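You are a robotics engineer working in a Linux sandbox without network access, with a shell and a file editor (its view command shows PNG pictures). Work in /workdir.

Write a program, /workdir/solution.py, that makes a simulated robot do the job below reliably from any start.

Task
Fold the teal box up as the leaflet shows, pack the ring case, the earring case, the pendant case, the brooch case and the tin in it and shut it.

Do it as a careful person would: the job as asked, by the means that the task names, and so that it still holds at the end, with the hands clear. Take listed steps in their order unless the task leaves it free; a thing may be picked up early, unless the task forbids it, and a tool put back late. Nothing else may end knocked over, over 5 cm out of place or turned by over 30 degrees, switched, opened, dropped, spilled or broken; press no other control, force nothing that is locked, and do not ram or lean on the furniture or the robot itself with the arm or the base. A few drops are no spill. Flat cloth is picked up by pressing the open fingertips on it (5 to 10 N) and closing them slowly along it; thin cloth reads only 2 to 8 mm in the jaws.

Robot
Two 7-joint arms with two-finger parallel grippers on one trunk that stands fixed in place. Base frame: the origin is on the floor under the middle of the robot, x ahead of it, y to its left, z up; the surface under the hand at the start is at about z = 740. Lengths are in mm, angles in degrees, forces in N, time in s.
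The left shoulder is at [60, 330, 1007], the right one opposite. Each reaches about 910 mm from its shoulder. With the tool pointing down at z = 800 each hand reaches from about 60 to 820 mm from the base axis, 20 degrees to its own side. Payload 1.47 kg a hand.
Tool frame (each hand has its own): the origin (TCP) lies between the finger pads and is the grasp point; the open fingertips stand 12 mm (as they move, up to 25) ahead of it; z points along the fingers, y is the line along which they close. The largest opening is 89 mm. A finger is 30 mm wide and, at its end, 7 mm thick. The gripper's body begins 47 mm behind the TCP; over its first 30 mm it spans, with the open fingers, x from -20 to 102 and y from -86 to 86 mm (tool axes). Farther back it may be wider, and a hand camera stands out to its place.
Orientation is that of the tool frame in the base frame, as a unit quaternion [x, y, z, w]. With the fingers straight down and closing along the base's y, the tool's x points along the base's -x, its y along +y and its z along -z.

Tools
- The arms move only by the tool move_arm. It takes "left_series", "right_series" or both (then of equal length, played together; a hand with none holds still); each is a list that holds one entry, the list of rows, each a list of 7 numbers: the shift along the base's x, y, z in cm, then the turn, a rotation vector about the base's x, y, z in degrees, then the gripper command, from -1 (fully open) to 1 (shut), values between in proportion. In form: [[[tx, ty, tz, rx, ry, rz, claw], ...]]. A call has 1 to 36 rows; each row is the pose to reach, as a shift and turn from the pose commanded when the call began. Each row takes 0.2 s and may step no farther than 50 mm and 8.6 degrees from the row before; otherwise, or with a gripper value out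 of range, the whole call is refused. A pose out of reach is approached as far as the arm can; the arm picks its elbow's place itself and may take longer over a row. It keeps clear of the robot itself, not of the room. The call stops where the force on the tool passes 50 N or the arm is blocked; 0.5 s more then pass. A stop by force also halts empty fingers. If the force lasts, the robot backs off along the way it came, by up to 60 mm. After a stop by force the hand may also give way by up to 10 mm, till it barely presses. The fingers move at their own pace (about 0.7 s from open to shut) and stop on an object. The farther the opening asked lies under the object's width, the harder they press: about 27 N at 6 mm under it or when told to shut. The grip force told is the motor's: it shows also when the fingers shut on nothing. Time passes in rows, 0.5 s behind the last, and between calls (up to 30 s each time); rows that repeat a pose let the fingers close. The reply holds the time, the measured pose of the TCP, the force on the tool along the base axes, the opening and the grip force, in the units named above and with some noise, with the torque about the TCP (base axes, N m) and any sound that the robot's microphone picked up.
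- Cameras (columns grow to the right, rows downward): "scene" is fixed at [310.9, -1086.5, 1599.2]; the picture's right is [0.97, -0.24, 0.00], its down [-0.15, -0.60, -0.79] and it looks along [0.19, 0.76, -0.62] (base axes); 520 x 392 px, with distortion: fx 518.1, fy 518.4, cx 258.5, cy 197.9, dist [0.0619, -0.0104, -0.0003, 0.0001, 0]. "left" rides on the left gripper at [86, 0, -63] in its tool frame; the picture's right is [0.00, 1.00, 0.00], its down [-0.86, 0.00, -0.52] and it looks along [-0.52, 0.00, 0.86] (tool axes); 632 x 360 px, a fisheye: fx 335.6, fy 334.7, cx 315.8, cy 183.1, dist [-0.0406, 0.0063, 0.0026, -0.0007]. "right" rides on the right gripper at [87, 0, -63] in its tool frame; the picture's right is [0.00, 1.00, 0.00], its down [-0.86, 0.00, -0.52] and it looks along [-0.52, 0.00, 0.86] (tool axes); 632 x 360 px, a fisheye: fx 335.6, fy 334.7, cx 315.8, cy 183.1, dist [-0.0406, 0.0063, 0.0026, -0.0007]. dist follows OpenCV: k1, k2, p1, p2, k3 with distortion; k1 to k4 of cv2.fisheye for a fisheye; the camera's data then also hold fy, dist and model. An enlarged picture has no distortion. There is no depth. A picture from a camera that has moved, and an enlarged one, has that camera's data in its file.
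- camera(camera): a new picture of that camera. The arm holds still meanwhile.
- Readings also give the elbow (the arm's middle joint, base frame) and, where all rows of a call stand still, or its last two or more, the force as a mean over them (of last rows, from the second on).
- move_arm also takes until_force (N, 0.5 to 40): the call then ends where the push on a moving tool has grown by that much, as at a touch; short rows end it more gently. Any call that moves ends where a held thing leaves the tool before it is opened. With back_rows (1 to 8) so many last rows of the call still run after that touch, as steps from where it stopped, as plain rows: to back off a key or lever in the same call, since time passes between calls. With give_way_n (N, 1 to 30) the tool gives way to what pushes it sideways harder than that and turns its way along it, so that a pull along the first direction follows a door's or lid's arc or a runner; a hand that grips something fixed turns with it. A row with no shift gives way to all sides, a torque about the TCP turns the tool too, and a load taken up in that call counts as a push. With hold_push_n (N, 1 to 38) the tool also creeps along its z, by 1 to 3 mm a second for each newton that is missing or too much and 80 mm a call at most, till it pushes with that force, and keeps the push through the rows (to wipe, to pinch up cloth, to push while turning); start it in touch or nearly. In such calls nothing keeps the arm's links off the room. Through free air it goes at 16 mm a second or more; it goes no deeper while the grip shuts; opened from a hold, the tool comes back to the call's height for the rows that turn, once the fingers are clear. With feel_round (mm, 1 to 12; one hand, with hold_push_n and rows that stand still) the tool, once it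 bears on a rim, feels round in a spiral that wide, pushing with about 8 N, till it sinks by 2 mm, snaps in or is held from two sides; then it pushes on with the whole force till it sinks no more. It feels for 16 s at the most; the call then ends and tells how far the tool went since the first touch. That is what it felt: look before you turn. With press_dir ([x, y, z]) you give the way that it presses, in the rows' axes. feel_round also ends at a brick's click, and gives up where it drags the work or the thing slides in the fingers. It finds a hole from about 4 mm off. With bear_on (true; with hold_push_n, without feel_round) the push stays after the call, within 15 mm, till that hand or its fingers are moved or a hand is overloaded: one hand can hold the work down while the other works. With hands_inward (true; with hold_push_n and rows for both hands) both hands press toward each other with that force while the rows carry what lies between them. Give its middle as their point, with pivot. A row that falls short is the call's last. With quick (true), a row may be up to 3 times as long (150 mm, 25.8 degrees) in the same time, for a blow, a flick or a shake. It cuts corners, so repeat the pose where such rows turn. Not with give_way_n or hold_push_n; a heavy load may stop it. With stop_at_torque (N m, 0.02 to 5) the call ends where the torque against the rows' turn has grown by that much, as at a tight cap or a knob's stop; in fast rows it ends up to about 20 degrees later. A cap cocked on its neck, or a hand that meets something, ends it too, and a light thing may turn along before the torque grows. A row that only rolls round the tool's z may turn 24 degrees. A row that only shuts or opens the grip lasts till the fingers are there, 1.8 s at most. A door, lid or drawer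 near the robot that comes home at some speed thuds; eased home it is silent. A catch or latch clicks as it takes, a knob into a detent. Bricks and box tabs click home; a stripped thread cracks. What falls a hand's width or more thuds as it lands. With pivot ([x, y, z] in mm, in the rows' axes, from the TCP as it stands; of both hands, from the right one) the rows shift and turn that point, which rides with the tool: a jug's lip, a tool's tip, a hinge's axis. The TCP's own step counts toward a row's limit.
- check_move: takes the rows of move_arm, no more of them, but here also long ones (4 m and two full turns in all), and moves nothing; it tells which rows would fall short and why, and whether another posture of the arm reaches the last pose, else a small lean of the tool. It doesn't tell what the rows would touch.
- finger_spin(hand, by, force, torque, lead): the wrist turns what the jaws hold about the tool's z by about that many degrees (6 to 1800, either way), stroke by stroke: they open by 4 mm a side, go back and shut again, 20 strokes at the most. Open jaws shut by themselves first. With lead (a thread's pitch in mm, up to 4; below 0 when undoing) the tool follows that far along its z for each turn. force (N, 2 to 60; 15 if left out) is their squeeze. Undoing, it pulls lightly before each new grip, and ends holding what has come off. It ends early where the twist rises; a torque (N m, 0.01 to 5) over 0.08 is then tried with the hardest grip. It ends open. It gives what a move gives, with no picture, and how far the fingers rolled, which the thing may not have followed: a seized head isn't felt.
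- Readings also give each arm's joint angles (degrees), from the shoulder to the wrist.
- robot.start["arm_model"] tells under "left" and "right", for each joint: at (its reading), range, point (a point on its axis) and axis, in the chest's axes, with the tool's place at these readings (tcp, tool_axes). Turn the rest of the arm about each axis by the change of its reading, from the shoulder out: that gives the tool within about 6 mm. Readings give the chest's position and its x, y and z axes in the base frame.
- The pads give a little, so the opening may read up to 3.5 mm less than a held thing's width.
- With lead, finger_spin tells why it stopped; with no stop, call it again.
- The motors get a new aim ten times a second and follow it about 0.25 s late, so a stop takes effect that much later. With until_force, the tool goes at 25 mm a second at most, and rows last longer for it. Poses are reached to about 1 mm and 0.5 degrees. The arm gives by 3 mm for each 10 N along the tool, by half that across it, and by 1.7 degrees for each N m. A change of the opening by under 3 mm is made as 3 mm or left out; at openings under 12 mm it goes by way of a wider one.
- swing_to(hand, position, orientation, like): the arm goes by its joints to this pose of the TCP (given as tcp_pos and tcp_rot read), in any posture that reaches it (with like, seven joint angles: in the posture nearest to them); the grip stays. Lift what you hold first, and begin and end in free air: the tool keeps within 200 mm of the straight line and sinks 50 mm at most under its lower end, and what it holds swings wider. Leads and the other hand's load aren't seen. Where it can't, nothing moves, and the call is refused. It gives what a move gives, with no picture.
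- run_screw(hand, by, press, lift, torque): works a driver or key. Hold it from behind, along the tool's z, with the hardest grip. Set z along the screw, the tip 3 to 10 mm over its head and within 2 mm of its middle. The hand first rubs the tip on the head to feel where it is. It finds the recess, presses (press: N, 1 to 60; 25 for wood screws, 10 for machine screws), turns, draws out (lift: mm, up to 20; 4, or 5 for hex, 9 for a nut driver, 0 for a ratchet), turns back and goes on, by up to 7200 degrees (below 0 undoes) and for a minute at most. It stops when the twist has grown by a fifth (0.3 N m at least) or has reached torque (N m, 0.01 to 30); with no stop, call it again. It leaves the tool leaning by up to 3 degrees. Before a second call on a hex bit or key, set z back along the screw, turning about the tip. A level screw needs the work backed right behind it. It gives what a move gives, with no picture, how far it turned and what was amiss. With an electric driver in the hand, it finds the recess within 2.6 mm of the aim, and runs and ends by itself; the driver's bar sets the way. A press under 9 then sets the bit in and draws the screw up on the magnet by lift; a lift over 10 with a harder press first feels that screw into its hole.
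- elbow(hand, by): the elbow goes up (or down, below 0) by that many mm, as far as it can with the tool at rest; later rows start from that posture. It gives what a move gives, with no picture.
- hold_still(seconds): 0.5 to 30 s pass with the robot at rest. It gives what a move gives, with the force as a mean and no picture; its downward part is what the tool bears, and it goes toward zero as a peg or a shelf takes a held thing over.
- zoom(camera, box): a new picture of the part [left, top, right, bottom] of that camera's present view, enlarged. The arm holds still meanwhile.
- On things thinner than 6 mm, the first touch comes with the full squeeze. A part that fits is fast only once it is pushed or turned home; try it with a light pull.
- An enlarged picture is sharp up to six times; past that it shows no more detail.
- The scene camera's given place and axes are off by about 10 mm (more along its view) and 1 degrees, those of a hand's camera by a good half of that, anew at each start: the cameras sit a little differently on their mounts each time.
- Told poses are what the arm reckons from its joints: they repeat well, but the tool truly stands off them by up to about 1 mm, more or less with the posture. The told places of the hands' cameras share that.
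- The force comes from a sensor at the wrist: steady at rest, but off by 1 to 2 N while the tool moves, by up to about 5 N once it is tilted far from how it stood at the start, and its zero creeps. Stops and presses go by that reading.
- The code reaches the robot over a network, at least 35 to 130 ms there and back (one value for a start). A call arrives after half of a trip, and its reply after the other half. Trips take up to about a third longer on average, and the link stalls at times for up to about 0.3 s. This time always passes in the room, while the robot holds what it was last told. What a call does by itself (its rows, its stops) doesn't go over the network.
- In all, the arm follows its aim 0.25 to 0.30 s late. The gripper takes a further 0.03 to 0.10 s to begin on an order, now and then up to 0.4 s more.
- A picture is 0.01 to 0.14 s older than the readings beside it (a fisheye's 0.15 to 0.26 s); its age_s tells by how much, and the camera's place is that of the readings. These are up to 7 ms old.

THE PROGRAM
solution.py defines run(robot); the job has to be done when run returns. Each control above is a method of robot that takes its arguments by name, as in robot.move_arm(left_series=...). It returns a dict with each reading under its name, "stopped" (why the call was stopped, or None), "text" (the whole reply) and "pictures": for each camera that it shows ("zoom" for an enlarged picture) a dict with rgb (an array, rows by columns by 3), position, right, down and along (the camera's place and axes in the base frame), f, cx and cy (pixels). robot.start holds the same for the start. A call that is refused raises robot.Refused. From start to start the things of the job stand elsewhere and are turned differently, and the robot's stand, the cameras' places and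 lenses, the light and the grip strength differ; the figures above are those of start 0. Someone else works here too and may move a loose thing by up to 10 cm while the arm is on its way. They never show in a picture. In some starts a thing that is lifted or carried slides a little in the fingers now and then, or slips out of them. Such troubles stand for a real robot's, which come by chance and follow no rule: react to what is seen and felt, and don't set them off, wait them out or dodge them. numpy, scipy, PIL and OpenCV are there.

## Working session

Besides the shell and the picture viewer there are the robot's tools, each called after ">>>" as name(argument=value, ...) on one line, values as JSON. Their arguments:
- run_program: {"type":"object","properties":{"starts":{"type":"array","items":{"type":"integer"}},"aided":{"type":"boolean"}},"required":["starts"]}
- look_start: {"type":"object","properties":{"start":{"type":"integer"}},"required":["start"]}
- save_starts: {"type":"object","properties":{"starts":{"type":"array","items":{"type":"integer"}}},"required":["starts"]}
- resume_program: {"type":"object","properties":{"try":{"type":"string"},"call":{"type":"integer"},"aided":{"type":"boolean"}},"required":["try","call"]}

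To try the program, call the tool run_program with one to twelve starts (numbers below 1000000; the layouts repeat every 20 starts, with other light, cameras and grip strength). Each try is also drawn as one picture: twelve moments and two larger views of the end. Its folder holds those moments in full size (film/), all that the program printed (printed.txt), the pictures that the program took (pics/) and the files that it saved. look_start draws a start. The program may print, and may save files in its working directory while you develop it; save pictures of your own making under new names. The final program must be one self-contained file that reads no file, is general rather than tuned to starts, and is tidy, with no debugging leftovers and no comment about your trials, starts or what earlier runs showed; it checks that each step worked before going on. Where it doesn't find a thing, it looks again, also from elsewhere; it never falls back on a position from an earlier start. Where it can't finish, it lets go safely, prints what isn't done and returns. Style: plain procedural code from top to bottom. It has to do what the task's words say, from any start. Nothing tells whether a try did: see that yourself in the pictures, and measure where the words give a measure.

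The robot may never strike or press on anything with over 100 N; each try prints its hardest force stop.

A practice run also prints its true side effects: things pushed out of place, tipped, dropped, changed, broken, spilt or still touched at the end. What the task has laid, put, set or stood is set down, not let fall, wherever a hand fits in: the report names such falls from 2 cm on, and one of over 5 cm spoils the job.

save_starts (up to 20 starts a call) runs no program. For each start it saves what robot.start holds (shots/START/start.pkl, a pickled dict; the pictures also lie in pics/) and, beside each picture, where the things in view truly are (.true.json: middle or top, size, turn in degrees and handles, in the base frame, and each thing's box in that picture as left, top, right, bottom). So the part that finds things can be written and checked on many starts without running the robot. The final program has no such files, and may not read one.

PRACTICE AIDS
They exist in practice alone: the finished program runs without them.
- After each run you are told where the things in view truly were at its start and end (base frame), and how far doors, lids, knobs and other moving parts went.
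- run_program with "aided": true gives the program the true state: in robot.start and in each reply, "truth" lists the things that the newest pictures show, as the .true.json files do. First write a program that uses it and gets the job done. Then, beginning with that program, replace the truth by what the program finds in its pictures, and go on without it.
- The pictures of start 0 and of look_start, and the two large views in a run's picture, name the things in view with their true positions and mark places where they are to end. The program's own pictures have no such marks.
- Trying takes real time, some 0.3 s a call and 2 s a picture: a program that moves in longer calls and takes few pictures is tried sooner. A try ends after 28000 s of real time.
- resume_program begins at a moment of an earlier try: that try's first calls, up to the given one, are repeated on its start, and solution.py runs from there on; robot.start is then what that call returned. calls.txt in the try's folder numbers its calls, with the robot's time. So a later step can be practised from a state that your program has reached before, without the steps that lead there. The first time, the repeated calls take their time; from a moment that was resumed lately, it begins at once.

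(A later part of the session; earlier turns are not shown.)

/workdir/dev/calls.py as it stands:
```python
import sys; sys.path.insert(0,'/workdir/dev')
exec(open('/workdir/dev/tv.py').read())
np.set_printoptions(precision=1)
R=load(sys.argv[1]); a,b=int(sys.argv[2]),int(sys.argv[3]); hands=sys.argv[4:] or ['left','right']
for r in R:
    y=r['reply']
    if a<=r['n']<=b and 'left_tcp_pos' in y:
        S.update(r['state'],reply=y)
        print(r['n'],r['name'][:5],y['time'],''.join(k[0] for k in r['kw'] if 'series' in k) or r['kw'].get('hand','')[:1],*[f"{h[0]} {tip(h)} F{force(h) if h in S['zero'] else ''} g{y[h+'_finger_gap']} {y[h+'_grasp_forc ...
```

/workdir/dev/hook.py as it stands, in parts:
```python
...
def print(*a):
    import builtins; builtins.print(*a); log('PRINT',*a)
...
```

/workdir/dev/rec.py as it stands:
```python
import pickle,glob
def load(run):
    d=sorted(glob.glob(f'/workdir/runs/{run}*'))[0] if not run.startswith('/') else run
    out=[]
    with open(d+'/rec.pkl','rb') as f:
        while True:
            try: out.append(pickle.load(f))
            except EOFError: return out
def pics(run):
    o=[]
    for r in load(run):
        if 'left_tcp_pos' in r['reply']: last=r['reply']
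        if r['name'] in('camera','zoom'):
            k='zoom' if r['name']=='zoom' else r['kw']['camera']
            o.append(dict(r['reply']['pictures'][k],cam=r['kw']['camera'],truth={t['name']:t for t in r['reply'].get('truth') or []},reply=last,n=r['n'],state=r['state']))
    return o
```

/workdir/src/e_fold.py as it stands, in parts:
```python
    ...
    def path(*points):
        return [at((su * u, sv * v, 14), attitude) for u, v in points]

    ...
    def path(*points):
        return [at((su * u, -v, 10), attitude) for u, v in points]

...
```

```bash
cd /workdir && python3 dev/calls.py 056_start21 633 646 right; ls runs/056_start21 | head -20; cat runs/056_start21/printed.txt | tail; python3 - <<'E'
import sys; sys.path.insert(0,'/workdir/dev')
exec(open('/workdir/dev/tv.py').read())
R=load('056_start21')
for r in R:
    if r['n'] in (640,641): print(r['reply']['text']); print(np.round(np.array(r['kw']['right_series'][0]),1)[:, :])
E
```

```text
634 swing 1022.6 r r [  -6.2 -473.1  148.4] F[0.  0.3 0.7] g55.3 0.1 q[ 18 -35  -7 158  -5  57 -68] 
635 move_ 1024.0 r r [  -5.8 -473.    94.2] F[0.2 0.3 0.3] g63.6 0.0 q[ 18 -28  -8 163  -6  45 -68] 
637 move_ 1026.8 r r [  -5.2 -474.    59.6] F[-0.2  0.   0.3] g63.6 0.0 q[ 18 -21  -9 165  -6  36 -69] 
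638 move_ 1029.6 r r [  -5.  -474.2   13.9] F[-0.2 -0.2 -0.1] g63.6 0.1 q[ 19 -10 -10 167  -5  23 -70] 
639 move_ 1031.9 r r [  -5.  -474.3   10.9] F[-0.2 -0.2  0. ] g46.4 23.2 q[ 19 -10 -10 167  -5  23 -70] 
640 move_ 1033.3 r r [  -5.5 -474.1   41.2] F[-0.5 -0.3 -0.4] g46.7 24.1 q[ 19 -18  -9 166  -6  32 -69] 
641 move_ 1039.4 r r [ 43.4 -45.6  91.4] F[-0.3 -0.3 -0.1] g39.5 0.1 q[41 33 13 90 -8 57 50] stopped in row 25 (right hand): the held thing left the tool; the comm
644 move_ 1042.1 r r [ 45.7 -48.8  92.9] F[-0.1 -0.3 -0.2] g52.4 0.0 q[41 33 13 90 -8 57 50] 
645 move_ 1043.9 r r [ 45.7 -48.6 139.9] F[-0.3 -0.2 -0.1] g52.4 0.1 q[40 30 13 87 -7 63 50] 
calls.txt
film
film.png
log.txt
pics
printed.txt
rec.pkl
solution.py
state115.pkl
state168.pkl
state178.pkl
state188.pkl
state216.pkl
state226.pkl
state274.pkl
state29.pkl
state297.pkl
state305.pkl
state324.pkl
state361.pkl
Stopped: the tin could not be put into the box. Not done: packing, shutting.
time: 1033.3
left_tcp_pos: [443.8, 473.0, 914.4]
left_tcp_rot: [0.864, 0.503, 0.002, 0.001]
left_contact_force: [0.0, 0.8, -0.4]
left_mean force: [0.04, 0.68, -0.51]
left_moment: [-0.14, 0.0, -0.01]
left_finger_gap: 0.0
left_grasp_force: 19.5
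left_joint angles: [-23.3, -7.8, 2.8, 134.7, 0.5, 52.8, 39.6]
left_elbow: [72.0, 332.0, 1304.0]
right_tcp_pos: [337.0, -277.2, 804.2]
right_tcp_rot: [0.744, 0.668, -0.001, 0.001]
right_contact_force: [-0.4, -0.1, -0.7]
right_mean force: [-0.76, -0.13, -0.4]
right_moment: [0.02, -0.07, 0.01]
right_finger_gap: 46.7
right_grasp_force: 24.1
right_joint angles: [18.7, -17.9, -9.0, 166.1, -5.6, 31.7, -69.0]
right_elbow: [24.1, -350.9, 1302.0]
right joints allow a turn about the tool's z of: [290.0, -150.0]
chest position: [0.0, 0.0, 1007.1]
chest axes: [[1.0, 0.0, 0.0], [0.0, 1.0, 0.0], [0.0, 0.0, 1.0]]
[[0.  0.  1.5 0.  0.  0.  0.1]
 [0.  0.  3.  0.  0.  0.  0.1]
 [0.  0.  3.  0.  0.  0.  0.1]
 [0.  0.  3.  0.  0.  0.  0.1]]
time: 1039.4
left_tcp_pos: [443.7, 473.1, 914.4]
left_tcp_rot: [0.864, 0.503, 0.002, 0.001]
left_contact_force: [-0.3, 0.7, -0.5]
left_moment: [-0.14, -0.04, -0.01]
left_finger_gap: 0.0
left_grasp_force: 19.2
left_joint angles: [-23.3, -7.8, 2.8, 134.7, 0.5, 52.8, 39.6]
left_elbow: [72.0, 332.0, 1304.0]
right_tcp_pos: [443.2, 140.8, 855.3]
right_tcp_rot: [0.999, 0.048, 0.0, 0.0]
right_contact_force: [-0.6, -0.1, -0.1]
right_moment: [0.0, -0.08, 0.0]
right_finger_gap: 39.5
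right_grasp_force: 0.1
right_joint angles: [40.7, 33.3, 12.8, 90.5, -8.3, 57.1, 50.4]
right_elbow: [207.0, -188.1, 1223.8]
right joints allow a turn about the tool's z of: [160.0, -250.0]
chest position: [0.0, 0.0, 1007.1]
chest axes: [[1.0, 0.0001, 0.0], [-0.0001, 1.0, 0.0001], [0.0, -0.0001, 1.0]]
stopped in row 25 (right hand): the held thing left the tool; the commanded pose is now the measured one
[[  0.    0.    1.7   0.    0.    0.    0.1]
 [  0.    0.    3.4   0.    0.    0.    0.1]
 [  0.    0.    5.1   0.    0.    0.    0.1]
 [  0.3   2.    5.1   0.    0.   -3.8   0.1]
 [  0.6   4.1   5.1   0.    0.   -7.6   0.1]
 [  0.8   6.1   5.1   0.    0.  -11.5   0.1]
 [  1.1   8.2   5.1   0.    0.  -15.3   0.1]
 [  1.4  10.2   5.1   0.    0.  -19.1   0.1]
 [  1.7  12.2   5.1   0.    0.  -22.9   0.1]
 [  2.   14.3   5.1   0.    0.  -26.7   0.1]
 [  2.3  16.3   5.1   0.    0.  -30.6   0.1]
 [  2.5  18.3   5.1   0.    0.  -34.4   0.1]
 [  2.8  20.4   5.1   0.    0.  -38.2   0.1]
 [  3.1  22.4   5.1   0.    0.  -42.    0.1]
 [  3.4  24.5   5.1   0.    0.  -45.8   0.1]
 [  4.2  26.3   5.1   0.    0.  -49.4   0.1]
 [  5.   28.2   5.1   0.    0.  -52.9   0.1]
 [  5.7  30.1   5.1   0.    0.  -56.4   0.1]
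 [  6.5  32.    5.1   0.    0.  -59.9   0.1]
 [  7.3  33.9   5.1   0.    0.  -63.5   0.1]
 [  8.1  35.8   5.1   0.    0.  -67.    0.1]
 [  8.9  37.6   5.1   0.    0.  -70.5   0.1]
 [  9.7  39.5   5.1   0.    0.  -74.    0.1]
 [ 10.5  41.4   5.1   0.    0.  -77.6   0.1]
 [ 11.2  43.3   5.1   0.    0.  -81.1   0.1]
 [ 12.   45.2   5.1   0.    0.  -84.6   0.1]
 [ 12.8  47.    5.1   0.    0.  -88.1   0.1]
 [ 13.6  48.9   5.1  -0.   -0.  -91.7   0.1]
 [ 13.6  48.9   5.1  -0.   -0.  -91.7   0.1]
 [ 13.6  48.9   5.1  -0.   -0.  -91.7   0.1]]
```

```bash
cd /workdir && dev/L 054_start4 170 | sed -n '/MARK pack_things/,$p' | head -90; cat runs/054_start4/printed.txt
```

```text
MARK pack_things  call 502 t 784.4 [48, 28, 0, 98, 19, 41, 34] [-9, -7, 3, 134, 0, 53, 62]
MARK pack ring case call 505 t 788.5 [3, -6, 4, 133, 1, 53, 74] [-9, -7, 3, 134, 0, 53, 62]
  grasp ring case left cost 2.0 fingers [   0.    0. -100.] camera 68.2 46
    item ring case 0.7 [639.4 229.4 -20.2] (46, 46, 32)
      err ring case [2.4 3.4] -0.2 z 756.0 tilt 0 box [164.7 229. ]
  grasp ring case left cost 2.1 fingers [   0.    0. -100.] camera 69.8 46
  gripped 44.8 [ 0.1 -0.1  0.3]
  slot ring case [-63.  26.   3.] room 7.8
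    share 0.9
  LOC 517 [471.4  -2.1  -0.5] err [ 1.6  1.2 -0.6] fw=90/90 wt=87/90 iw=92/90 f=64/67 fs=89/90 ffe=90/90 fbe=97/97 ns=89/90 nbe=97/93
  slot ring case [-63.  26.   3.] room 7.8
  set ring case [-62.7  25.6  22.1] 0.2 44.8 [-1.1  0.5  4.5]
    item ring case 0.9 [404.   24.  -91.2] (46, 46, 32)
      err ring case [-1.  0.] -1.2 z 759.0 tilt 0 box [-66.6  25.6]
MARK pack earring case call 524 t 818.9 [39, 3, 2, 124, 0, 53, 41] [-9, -7, 3, 134, 0, 53, 62]
  grasp earring case left cost 4.7 fingers [   0.    0. -100.] camera 65.2 42
    item earring case 0.8 [371.4 266.6  65.6] (55, 42, 26)
      err earring case [ 0.4 -0.4] -0.4 z 753.0 tilt 0 box [-102.5  268.3]
  grasp earring case left cost 1.9 fingers [   0.    0. -100.] camera 65.6 42
  gripped 41.1 [-0.1 -0.2  0.2]
  slot earring case [ 0. 28.  3.] room 6.7
    share 0.8
  LOC 536 [471.2  -3.3  -0.5] err [ 1.4  0.4 -0.7] fw=90/90 wt=87/90 iw=92/90 f=64/67 fs=89/90 ffe=90/90 fbe=97/97 ns=89/90 nbe=97/93
    item ring case 0 None (46, 46, 32)
  slot earring case [ 0. 28.  3.] room 6.7
   call 539 t 846.2 stopped in row 21 (left hand): the force on the tool changed []
  set earring case [ 0.4 28.1 16.1] 0.2 41.1 [-1.3  1.3  3.7]
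    item earring case 1.2 [471.4  24.6  -1.2] (55, 42, 26)
      err earring case [-0.6 -0.4] -1.2 z 756.0 tilt 0 box [ 0.6 28.3]
MARK pack pendant case call 543 t 850.6 [37, 12, 0, 113, 0, 55, 36] [-9, -7, 3, 134, 0, 53, 62]
  grasp pendant case left cost 1.8 fingers [   0.   -0. -100.] camera -24.4 70
    item pendant case 1.0 [542.6 330.6  66.4] (70, 46, 26)
      err pendant case [-0.4  0.6] 0.4 z 753.0 tilt 0 box [ 69.  333.9]
  grasp pendant case left cost 0.6 fingers [   0.   -0. -100.] camera -23.6 70
  gripped 68.8 [-0.2 -0.   0.5]
  slot pendant case [ 39. -39.   3.] room 7.2
   call 552 t 866.2 stopped (left hand): the held thing left the tool; the comma []
    share 0.8
  LOC 555 [472.2  -1.4  -0.6] err [ 2.5  2.4 -0.5] fw=90/90 wt=87/90 iw=92/90 f=64/64 fs=89/90 ffe=90/90 fbe=87/97 ns=89/90 nbe=97/93
    item ring case 1.0 [404.6  26.  -91.2] (46, 46, 32)
    item earring case 1.3 [473.2  26.6  -1.2] (55, 42, 26)
      err ring case [-0.4  2. ] -0.2 z 759.0 tilt 0 box [-67.5  24.8]
      err earring case [1.2 1.6] -1.2 z 756.0 tilt 0 box [-0.5 26.4]
  slot pendant case [ 39. -39.   3.] room 7.2
  set pendant case [ 39.2 -39.3 103.5] 89.7 61.4 [0. 0. 0.]
    item pendant case 1.3 [526.  -40.   62.8] (70, 46, 26)
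      err pendant case [1. 0.] 0.8 z 756.0 tilt 180 box [ 53.1 -38. ]
MARK pack brooch case call 561 t 874.1 [35, 25, 5, 95, -2, 59, -50] [-9, -7, 3, 134, 0, 53, 62]
  grasp brooch case right cost 1.7 fingers [   0.   -0. -100.] camera -41.0 50
    item brooch case 0.9 [ 315.4 -428.6  -42.2] (50, 50, 28)
      err brooch case [-1.6 -0.6] -1.2 z 754.0 tilt 0 box [-151.  -428.1]
  grasp brooch case right cost 0.6 fingers [   0.   -0. -100.] camera -42.2 50
   call 569 t 888.9 stopped in row 9 (right hand): the force on the tool changed []
    item brooch case 0.7 [ 300.6 -490.   -41. ] (50, 50, 28)
      err brooch case [-1.4 -1. ] -2.0 z 754.0 tilt 0 box [-165.3 -489.2]
  grasp brooch case right cost 0.2 fingers [   0.   -0. -100.] camera -41.0 50
    item brooch case 0.9 [ 300.6 -489.4  -38.6] (50, 50, 28)
      err brooch case [-1.4 -0.4] 0.4 z 754.0 tilt 0 box [-165.3 -489.2]
  grasp brooch case right cost 0.2 fingers [   0.   -0. -100.] camera -38.6 50
  gripped 48.8 [-0.1  0.2  0.4]
  slot brooch case [-48. -38.   3.] room 9.2
    share 0.8
  LOC 585 [470.1  -3.4  -0.5] err [ 0.2  0.3 -0.5] fw=90/90 wt=87/90 iw=92/90 fs=89/90 fbe=87/96 ns=89/90 nfe=90/90 nbe=97/94
    item ring case 0.9 [402.   24.6   0. ] (46, 46, 32)
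    item earring case 1.3 [471.4  24.   -1.6] (55, 42, 26)
    item pendant case 0.8 [506.8 -50.4 -23.8] (70, 46, 26)
      err ring case [-3.   0.6] 1.0 z 759.0 tilt 0 box [-65.3  26.8]
      err earring case [-0.6 -1. ] -1.6 z 756.0 tilt 0 box [ 1.7 28.4]
      err pendant case [-18.2 -10.4] 4.2 z 756.0 tilt 180 box [ 55.2 -36.1]
  slot brooch case [-51. -38.   3.] room 5.3
   call 588 t 918.8 stopped in row 21 (right hand): the force on the tool change []
  set brooch case [-51.1 -38.2  17.4] -0.4 48.8 [-0.9 -0.6  2.7]
    item brooch case 0.9 [416.6 -40.6 -86.4] (50, 50, 28)
      err brooch case [-1.4  0.4] 4.6 z 757.0 tilt 0 box [-51.8 -38. ]
MARK pack tin call 592 t 923.3 [10, -6, -2, 133, 0, 53, 75] [37, 3, 2, 125, 0, 52, -50]
  grasp tin right cost 2.9 fingers [   0.    0. -100.] camera 73.8 47
    item tin 0.7 [ 580.  -402.   -61.8] (47, 47, 24)
      err tin [-1. -1.] -35.8 z 752.0 tilt 0 box [ 114.3 -396.7]
  grasp tin right cost 2.4 fingers [   0.    0. -100.] camera 58.2 47
  grasp tin right cost 2.4 fingers [   0.    0. -100.] camera 58.2 47
    item tin 0.8 [ 580. -402.  -83.] (47, 47, 24)
      err tin [-1. -1.] 33.0 z 752.0 tilt 0 box [ 114.3 -396.7]
  grasp tin right cost 1.9 fingers [   0.    0. -100.] camera 37.0 47
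  grasp tin right cost 1.9 fingers [   0.    0. -100.] camera 37.0 47
    item tin 0.7 [ 580.  -402.     9.8] (47, 47, 24)
      err tin [-1. -1.] 35.8 z 752.0 tilt 0 box [ 114.3 -396.7]
  grasp tin right cost 1.3 fingers [   0.    0. -100.] camera 39.8 47
  gripped 46.6 [-0.2 -0.1  0.3]
  slot tin [63. 26.  3.] room 4.7
    share 0.7
Stopped: there is no room for the tin in the box. Not done: packing, shutting.
```

```bash
cd /workdir && dev/L 056_start32 170 | tail -32; ls runs/056_start21/film | head -20; ls runs/056_start21/pics | wc -l
```

```text
  over 150 142.9 [-5.6 -1.9  6.1]
  over 153 145.0 [-6.3 -2.8  8.1]
  over 156 146.9 [-6.3 -3.1  9.2]
    share 0.6
  LOC 211 [527.9 -30.2  12.1] err [1.1 0.8 0.7] fs=85/85 ffe=-10/0 ns=84/82 nfe=-9/0 nbe=-9/0
MARK fold_ears  call 211 t 326.1 [31, 6, -5, 119, 0, 55, 108] [9, 30, 13, 114, 18, 33, 83]
MARK fold_ear far back call 211 t 326.1 [31, 6, -5, 119, 0, 55, 108] [9, 30, 13, 114, 18, 33, 83]
  ear [-0.6 -0.2  0.3]
    share 0.8
  LOC 221 [528.2 -31.9  11.9] err [ 1.8 -0.9  0.4] fs=80/80 ffe=-10/0 fbe=79/78 ns=83/81 nfe=-9/0
MARK fold_ear near back call 221 t 349.8 [30, 6, -4, 119, 0, 55, 106] [9, 30, 13, 114, 18, 33, 83]
  ear [ 0.4 -0.5  0.3]
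    share 0.8
  LOC 231 [527.6 -32.9  11.9] err [ 1.4 -1.8  0.6] fs=80/80 ffe=-10/0 fbe=79/79 ns=80/78 nfe=-9/0 nbe=76/78
MARK fold_ear far front call 231 t 372.1 [35, 7, -10, 118, 1, 55, 106] [9, 30, 13, 114, 18, 33, 83]
    share 0.7
  LOC 239 [527.  -30.2  11.6] err [0.8 0.8 0.2] fs=80/79 ffe=-10/0 fbe=79/79 ns=80/75 nbe=76/78
    share 0.7
  LOC 249 [529.4 -32.3  11.5] err [0.9 1.7 0. ] fs=80/79 fbe=79/83 ns=80/77 nbe=76/78
  ear [-0.3 -0.2 -0. ]
    share 0.8
  LOC 259 [528.9 -34.1  11.4] err [ 0.3  1.8 -0. ] fs=86/86 ffe=79/78 fbe=79/83 ns=80/79 nbe=76/78
MARK fold_ear near front call 259 t 427.1 [31, 28, 2, 119, 28, 22, 110] [21, 13, -5, 110, 1, 57, 73]
  ear [0.1 0.7 0.2]
    share 0.9
  LOC 269 [531.9 -33.9  12.1] err [1.2 2.  0. ] fs=86/86 ffe=78/79 fbe=79/83 ns=84/83 nfe=77/78 nbe=76/78
MARK fold_front_wall  call 269 t 454.8 [31, 28, 2, 119, 28, 22, 109] [21, 13, -5, 110, 1, 58, 72]
  carry 38 14.0 4.2 [-42.2 199.5  34.9]
  carry 60 -0.0 -0.1 [-39.4 183.8  35.8]
MARK give_up  call 292 t 493.0 [31, 28, 2, 119, 28, 22, 110] [54, 23, -41, 124, 17, 39, 170]
PRINT Stopped: the fingers lost the inner wall. Not done: the front wall, the back wall, the wings and the flap, packing, shutting.
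MARK end call 294 t 499.3 [34, 15, -2, 118, 21, 36, 118] [64, 14, -51, 121, 9, 50, 176]
00_0s.png
01_87s.png
02_141s.png
03_284s.png
04_426s.png
05_445s.png
06_484s.png
07_603s.png
08_781s.png
09_1082s.png
10_1204s.png
11_1370s.png
428
```

```bash
cd /workdir && for r in 053_start4 054_start4 054_start1 056_start21; do dev/L $r 150 | sed -n '/MARK fold_front_wall/,/MARK lock_front/p' | head -6; done; dev/L 056_start21 150 | grep -A0 'carry\|MARK fold_side \|MARK fold_wing\|MARK fold_flap\|MARK pinch' | cut -c1-60; python3 dev/calls.py 056_start32 270 292 right | cut -c1-80
```

```text
MARK fold_front_wall  call 190 t 304.6 [27, -2, -2, 128, 0, 54, 93] [28, 20, 5, 131, 33, 21, 93]
  carry 38 15.8 4.1 [ 41.5 199.3  38.3]
  carry 60 19.1 8.4 [ 41.4 192.9  42.1]
front up [-0.7  0.1  2.8]
      T  fw=86 wt=15 iw=51 fs=80 ffe=89 fbe=75 ns=78 nbe=77 (array([-0.4,  1.1]), np.float64(-0.4), 0)
roll 40 80 [40.7 67.2 81.5] 58.1 [-0.6 -0.7  3.3]
MARK fold_front_wall  call 195 t 314.5 [27, -2, -3, 128, 0, 54, 93] [26, 20, 7, 131, 32, 21, 94]
  carry 38 14.7 3.9 [-41.4 199.5  36. ]
  carry 60 24.5 9.1 [-41.5 192.2  42.1]
front up [0.1 0.2 2.8]
      T  fw=86 wt=14 iw=52 fs=80 fbe=74 ns=78 nfe=88 nbe=77 (array([-1.1,  1. ]), np.float64(0.6), 0)
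roll 40 80 [-40.1  67.1  81.4] 58.1 [-0.6 -0.8  3.3]
MARK fold_front_wall  call 226 t 374.9 [6, -7, 1, 134, 0, 53, 58] [58, 26, -7, 125, 34, 15, 128]
  carry 38 15.5 3.8 [-41.  198.2  36.8]
  carry 60 20.6 7.4 [-39.8 190.4  42.9]
front up [-0.1  0.7  2.3]
      T  fw=85 wt=16 iw=51 fs=79 fbe=78 ns=78 nfe=88 nbe=77 (array([-1. , -1.1]), np.float64(0.0), 0)
roll 40 80 [-39.6  69.   80.6] 58.7 [-0.3 -0.4  3.1]
MARK fold_side far call 66 t 100.0 [5, -8, 4, 135, 1, 53, 59
--
  carry 38 9.3 3.3 [147.8  37.6  38.2]
  carry 60 4.6 2.8 [142.   34.2  36.9]
--
MARK fold_side near call 115 t 174.4 [8, -6, 1, 132, 0, 53, 
--
  carry 38 12.5 4.2 [-150.4  -37.9   34.8]
  carry 60 7.0 3.3 [-141.4  -33.8   37.6]
--
  carry 38 15.5 3.8 [-41.  198.2  36.8]
  carry 60 20.6 7.4 [-39.8 190.4  42.9]
--
MARK pinch_flap right call 376 t 592.9 [29, 16, 14, 138, 33,
  carry 38 13.6 3.1 [  29.9 -336.8   32.4]
--
MARK fold_wing far call 444 t 703.6 [68, 12, -15, 146, -41, 
  carry 38 11.5 3.2 [ 138.5 -232.1   33.5]
  carry 60 4.5 3.1 [ 133.9 -231.9   32.2]
--
MARK fold_wing near call 475 t 752.8 [69, 12, -16, 146, -41,
--
  carry 38 14.4 4.4 [-142.7 -232.4   27.3]
  carry 60 8.1 3.0 [-135.7 -231.8   30. ]
--
MARK fold_flap  call 525 t 829.8 [33, 23, 8, 128, 31, 21, 5]
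--
  carry 60 0.1 3.1 [  -1.3 -329.8   32.1]
270 swing 458.2 r r [-40.1 215.4 145.7] F[0.  0.1 0.4] g0.0 21.7 q[ 58   9 -49 1
271 move_ 459.4 r r [-40.6 215.7 116. ] F[ 0.4 -0.1 -0.2] g0.0 21.7 q[ 56  12 -4
272 move_ 464.3 r r [-40.  215.5  21.4] F[-0.4 -0.1  0.3] g0.0 21.5 q[ 50  25 -3
273 move_ 465.5 r r [-39.8 215.5  12.1] F[0.2 0.2 0. ] g0.0 21.8 q[ 49  26 -38 1
274 move_ 467.0 r r [-40.  215.3   3.2] F[0.3 0.3 0. ] g0.0 20.7 q[ 48  27 -37 1
275 move_ 468.3 r r [-39.6 215.9   1.7] F[-0.   0.1  0. ] g0.0 21.5 q[ 48  28 -3
276 move_ 469.5 r r [-39.9 215.6   0.6] F[-0.  -0.1  0.1] g0.0 21.8 q[ 48  28 -3
277 move_ 470.8 r r [-40.  215.4   0.2] F[-0.1  0.   1.4] g0.0 21.9 q[ 48  28 -3
278 move_ 472.1 r r [-39.9 215.4   0.2] F[-0.5  0.2  4.3] g0.0 21.5 q[ 48  28 -3
279 move_ 473.4 r r [-39.7 213.8   0. ] F[-0.9  3.4  4.5] g0.0 21.1 q[ 48  28 -3
280 move_ 474.6 r r [-39.9 213.2   0.1] F[0.1 7.2 2.2] g0.0 21.6 q[ 49  28 -37 1
281 move_ 475.9 r r [-40.3 212.5   0.1] F[ 0.7 11.3  2. ] g0.0 21.6 q[ 49  28 -3
282 move_ 477.1 r r [-40.5 212.    0.1] F[-0.6 14.   2.7] g0.0 21.7 q[ 49  28 -3
283 move_ 479.4 r r [-42.2 199.5  34.9] F[-3.2 13.6  5.2] g0.0 20.9 q[ 54  23 -4
284 move_ 481.5 r r [-42.  223.2  34.6] F[ 0.  -0.3  0. ] g0.0 21.6 q[ 50  23 -4
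285 move_ 482.9 r r [-40.  215.2  11.8] F[-0.  -0.1 -0.1] g0.0 21.8 q[ 49  26 -3
286 move_ 484.4 r r [-40.3 216.    3. ] F[-0.1 -0.2 -0. ] g0.0 21.8 q[ 48  27 -3
287 move_ 485.7 r r [-39.7 215.    1.8] F[0.1 0.1 0. ] g0.0 21.2 q[ 48  28 -37 1
288 move_ 486.9 r r [-39.5 215.8   0.4] F[0.3 0.4 0.2] g0.0 21.5 q[ 48  28 -37 1
289 move_ 488.2 r r [-39.6 215.9   0. ] F[0.7 0.9 1.6] g0.0 21.3 q[ 48  28 -37 1
290 move_ 489.5 r r [-39.7 215.8   0. ] F[0.7 4.3 2.1] g0.0 21.4 q[ 48  28 -37 1
291 move_ 490.8 r r [-39.7 215.9   0. ] F[0.6 6.2 2.2] g0.0 21.0 q[ 48  28 -37 1
292 move_ 493.0 r r [-39.4 183.8  35.8] F[ 0.2 -0.1  0. ] g0.0 21.8 q[ 54  23 -4
```

```bash
cd /workdir && cat dev/ed.py dev/tv.py dev/rec.py; cat /tmp/t17.py; grep -n "camera" runs/056_start21/calls.txt | sed -n '/^64[0-9]/,$p' | head -20; sed -n 640,675p runs/056_start21/calls.txt | cut -c1-100
```

```text
def sub(path, old, new, count=1):
    s=open(path).read(); assert old in s, (path, old[:60]); open(path,'w').write(s.replace(old,new,count))
def between(path, a, b, new):
    s=open(path).read(); i=s.index(a); j=s.index(b,i) if b else len(s); open(path,'w').write(s[:i]+new+s[j:])
A,B,C,D,E,F,G=['/workdir/src/'+n+'.py' for n in 'a_core b_box c_vision d_hands e_fold f_pack g_run'.split()]
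import sys,glob,time; sys.path.insert(0,'/workdir/dev')
from rec import *
for f in sorted(glob.glob('/workdir/src/*.py')): exec(compile(open(f).read(),f,'exec'))
np.set_printoptions(suppress=True,linewidth=200,precision=2)
def fresh(): S.update(mount={h:np.zeros(6) for h in SIDE},angles={n:0.0 for n in list(PANELS)[1:]},mirror=1)
def true_box(T):
    b=T['teal box']; a=b['yaw']-180
    ws=[t for n,t in T.items() if n in('teal box lid','teal box inner wall','teal box lid flap') and abs(t['now'])<1]
    return vec(*b['centre'][:2],wrap(2*a)/2)
def overlay(view,sc=1):
    im=np.ascontiguousarray(view['rgb'][:,:,::-1]); im=cv2.resize(im,None,fx=sc,fy=sc)
    for p in panel_pixels(view,S['box'],S['angles']): 
        if np.abs(p).max()<3000: cv2.circle(im,tuple(np.round(((p+.5)*sc-.5)*8).astype(int).tolist()),6,(0,0,255),-1,cv2.LINE_AA,3)
    return im
def mont(ims,cols,name='m'):
    while len(ims)%cols: ims.append(ims[0]*0)
    cv2.imwrite(f'/workdir/v/{name}.png',np.vstack([np.hstack(ims[i:i+cols]) for i in range(0,len(ims),cols)]))
def true_flat(T):
    """precise pose from the many rounded pivots of a flat blank"""
    piv={'front wall':(0,81.5),'wall top':(0,139.8),'inner wall':(0,146.5),'back wall':(0,-81.5),'lid':(0,-139.6),'lid flap':(0,-292.7),'left side':(101.5,0),'right side':(-101.5,0),
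     'left front ear':(131,78.3),'right front ear':(-131,78.3),'left back ear':(131,-78.3),'right back ear':(-131,-78.3)}
    A=[(0,0)];Bp=[T['teal box']['centre'][:2]]
    for n,p in piv.items():
        t=T.get('teal box '+n)
        if t and abs(t['now'])<2: A.append(p);Bp.append(t['pivot'][:2])
    A=np.array(A)@[1,1j];Bp=np.array(Bp)@[1,1j]; r=np.sum((Bp-Bp.mean())*np.conj(A-A.mean())); r/=abs(r); o=Bp.mean()-r*A.mean()
    return vec(o.real,o.imag,wrap(2*np.degrees(np.angle(r)))/2)
def survey_pics(s):
    return pics([d for r in('039','040','041') for d in glob.glob(f'/workdir/runs/{r}_start{s}')][0])
def survey(s):
    import os
    P=survey_pics(s); fresh(); Vs=[read_picture(p['cam'],p) for p in P[:8]]; T={}
    for p in P: T.update(p['truth'])
    f=f'/tmp/sv{s}.pkl'
    if os.path.exists(f): S.update(pickle.load(open(f,'rb')))
    else:
        ok=find_blank(Vs); print(s,ok,S["box"]-true_flat(T),fit_box(Vs,{},scales=(1,))); pickle.dump({k:S[k] for k in('box','mount','mirror')},open(f,'wb'))
    return Vs,T
import pickle,glob
def load(run):
    d=sorted(glob.glob(f'/workdir/runs/{run}*'))[0] if not run.startswith('/') else run
    out=[]
    with open(d+'/rec.pkl','rb') as f:
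        while True:
            try: out.append(pickle.load(f))
            except EOFError: return out
def pics(run):
    o=[]
    for r in load(run):
        if 'left_tcp_pos' in r['reply']: last=r['reply']
        if r['name'] in('camera','zoom'):
            k='zoom' if r['name']=='zoom' else r['kw']['camera']
            o.append(dict(r['reply']['pictures'][k],cam=r['kw']['camera'],truth={t['name']:t for t in r['reply'].get('truth') or []},reply=last,n=r['n'],state=r['state']))
    return o
exec(open('/workdir/dev/tv.py').read())
P=[p for p in pics('056_start21') if 641<p['n']<672]
print([(p['n'],p['cam']) for p in P])
mont([np.ascontiguousarray(p['rgb'][:,:,::-1]) for p in P[:4]+P[5:7]],2)
for p in P[:4]: print(p['truth'].get('tin'))
642:642 1039.4 s camera
643:643 1039.5 s camera
646:646 1044.0 s camera
647:647 1044.1 s camera
651:651 1052.7 s camera
654:654 1055.6 s camera
657:657 1060.6 s camera
660:660 1064.3 s camera
661:661 1064.4 s camera
664:664 1067.5 s camera
667:667 1072.5 s camera
670:670 1076.2 s camera
675:675 1085.1 s camera
676:676 1085.3 s camera
677:677 1085.4 s camera
681:681 1094.4 s camera
684:684 1097.4 s camera
687:687 1102.5 s camera
690:690 1106.1 s camera
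691:691 1106.2 s camera
640 1033.3 s move_arm
641 1039.4 s move_arm
642 1039.4 s camera
643 1039.5 s camera
644 1042.1 s move_arm
645 1043.9 s move_arm
646 1044.0 s camera
647 1044.1 s camera
648 1045.8 s move_arm
649 1049.1 s swing_to
650 1052.6 s swing_to
651 1052.7 s camera
652 1054.3 s swing_to
653 1055.5 s move_arm
654 1055.6 s camera
655 1059.4 s swing_to
656 1060.6 s move_arm
657 1060.6 s camera
658 1063.0 s swing_to
659 1064.2 s move_arm
660 1064.3 s camera
661 1064.4 s camera
662 1066.2 s swing_to
663 1067.4 s move_arm
664 1067.5 s camera
665 1071.3 s swing_to
666 1072.5 s move_arm
667 1072.5 s camera
668 1075.0 s swing_to
669 1076.2 s move_arm
670 1076.2 s camera
671 1078.7 s swing_to
672 1079.9 s move_arm
673 1082.4 s swing_to
674 1085.1 s move_arm
675 1085.1 s camera
```

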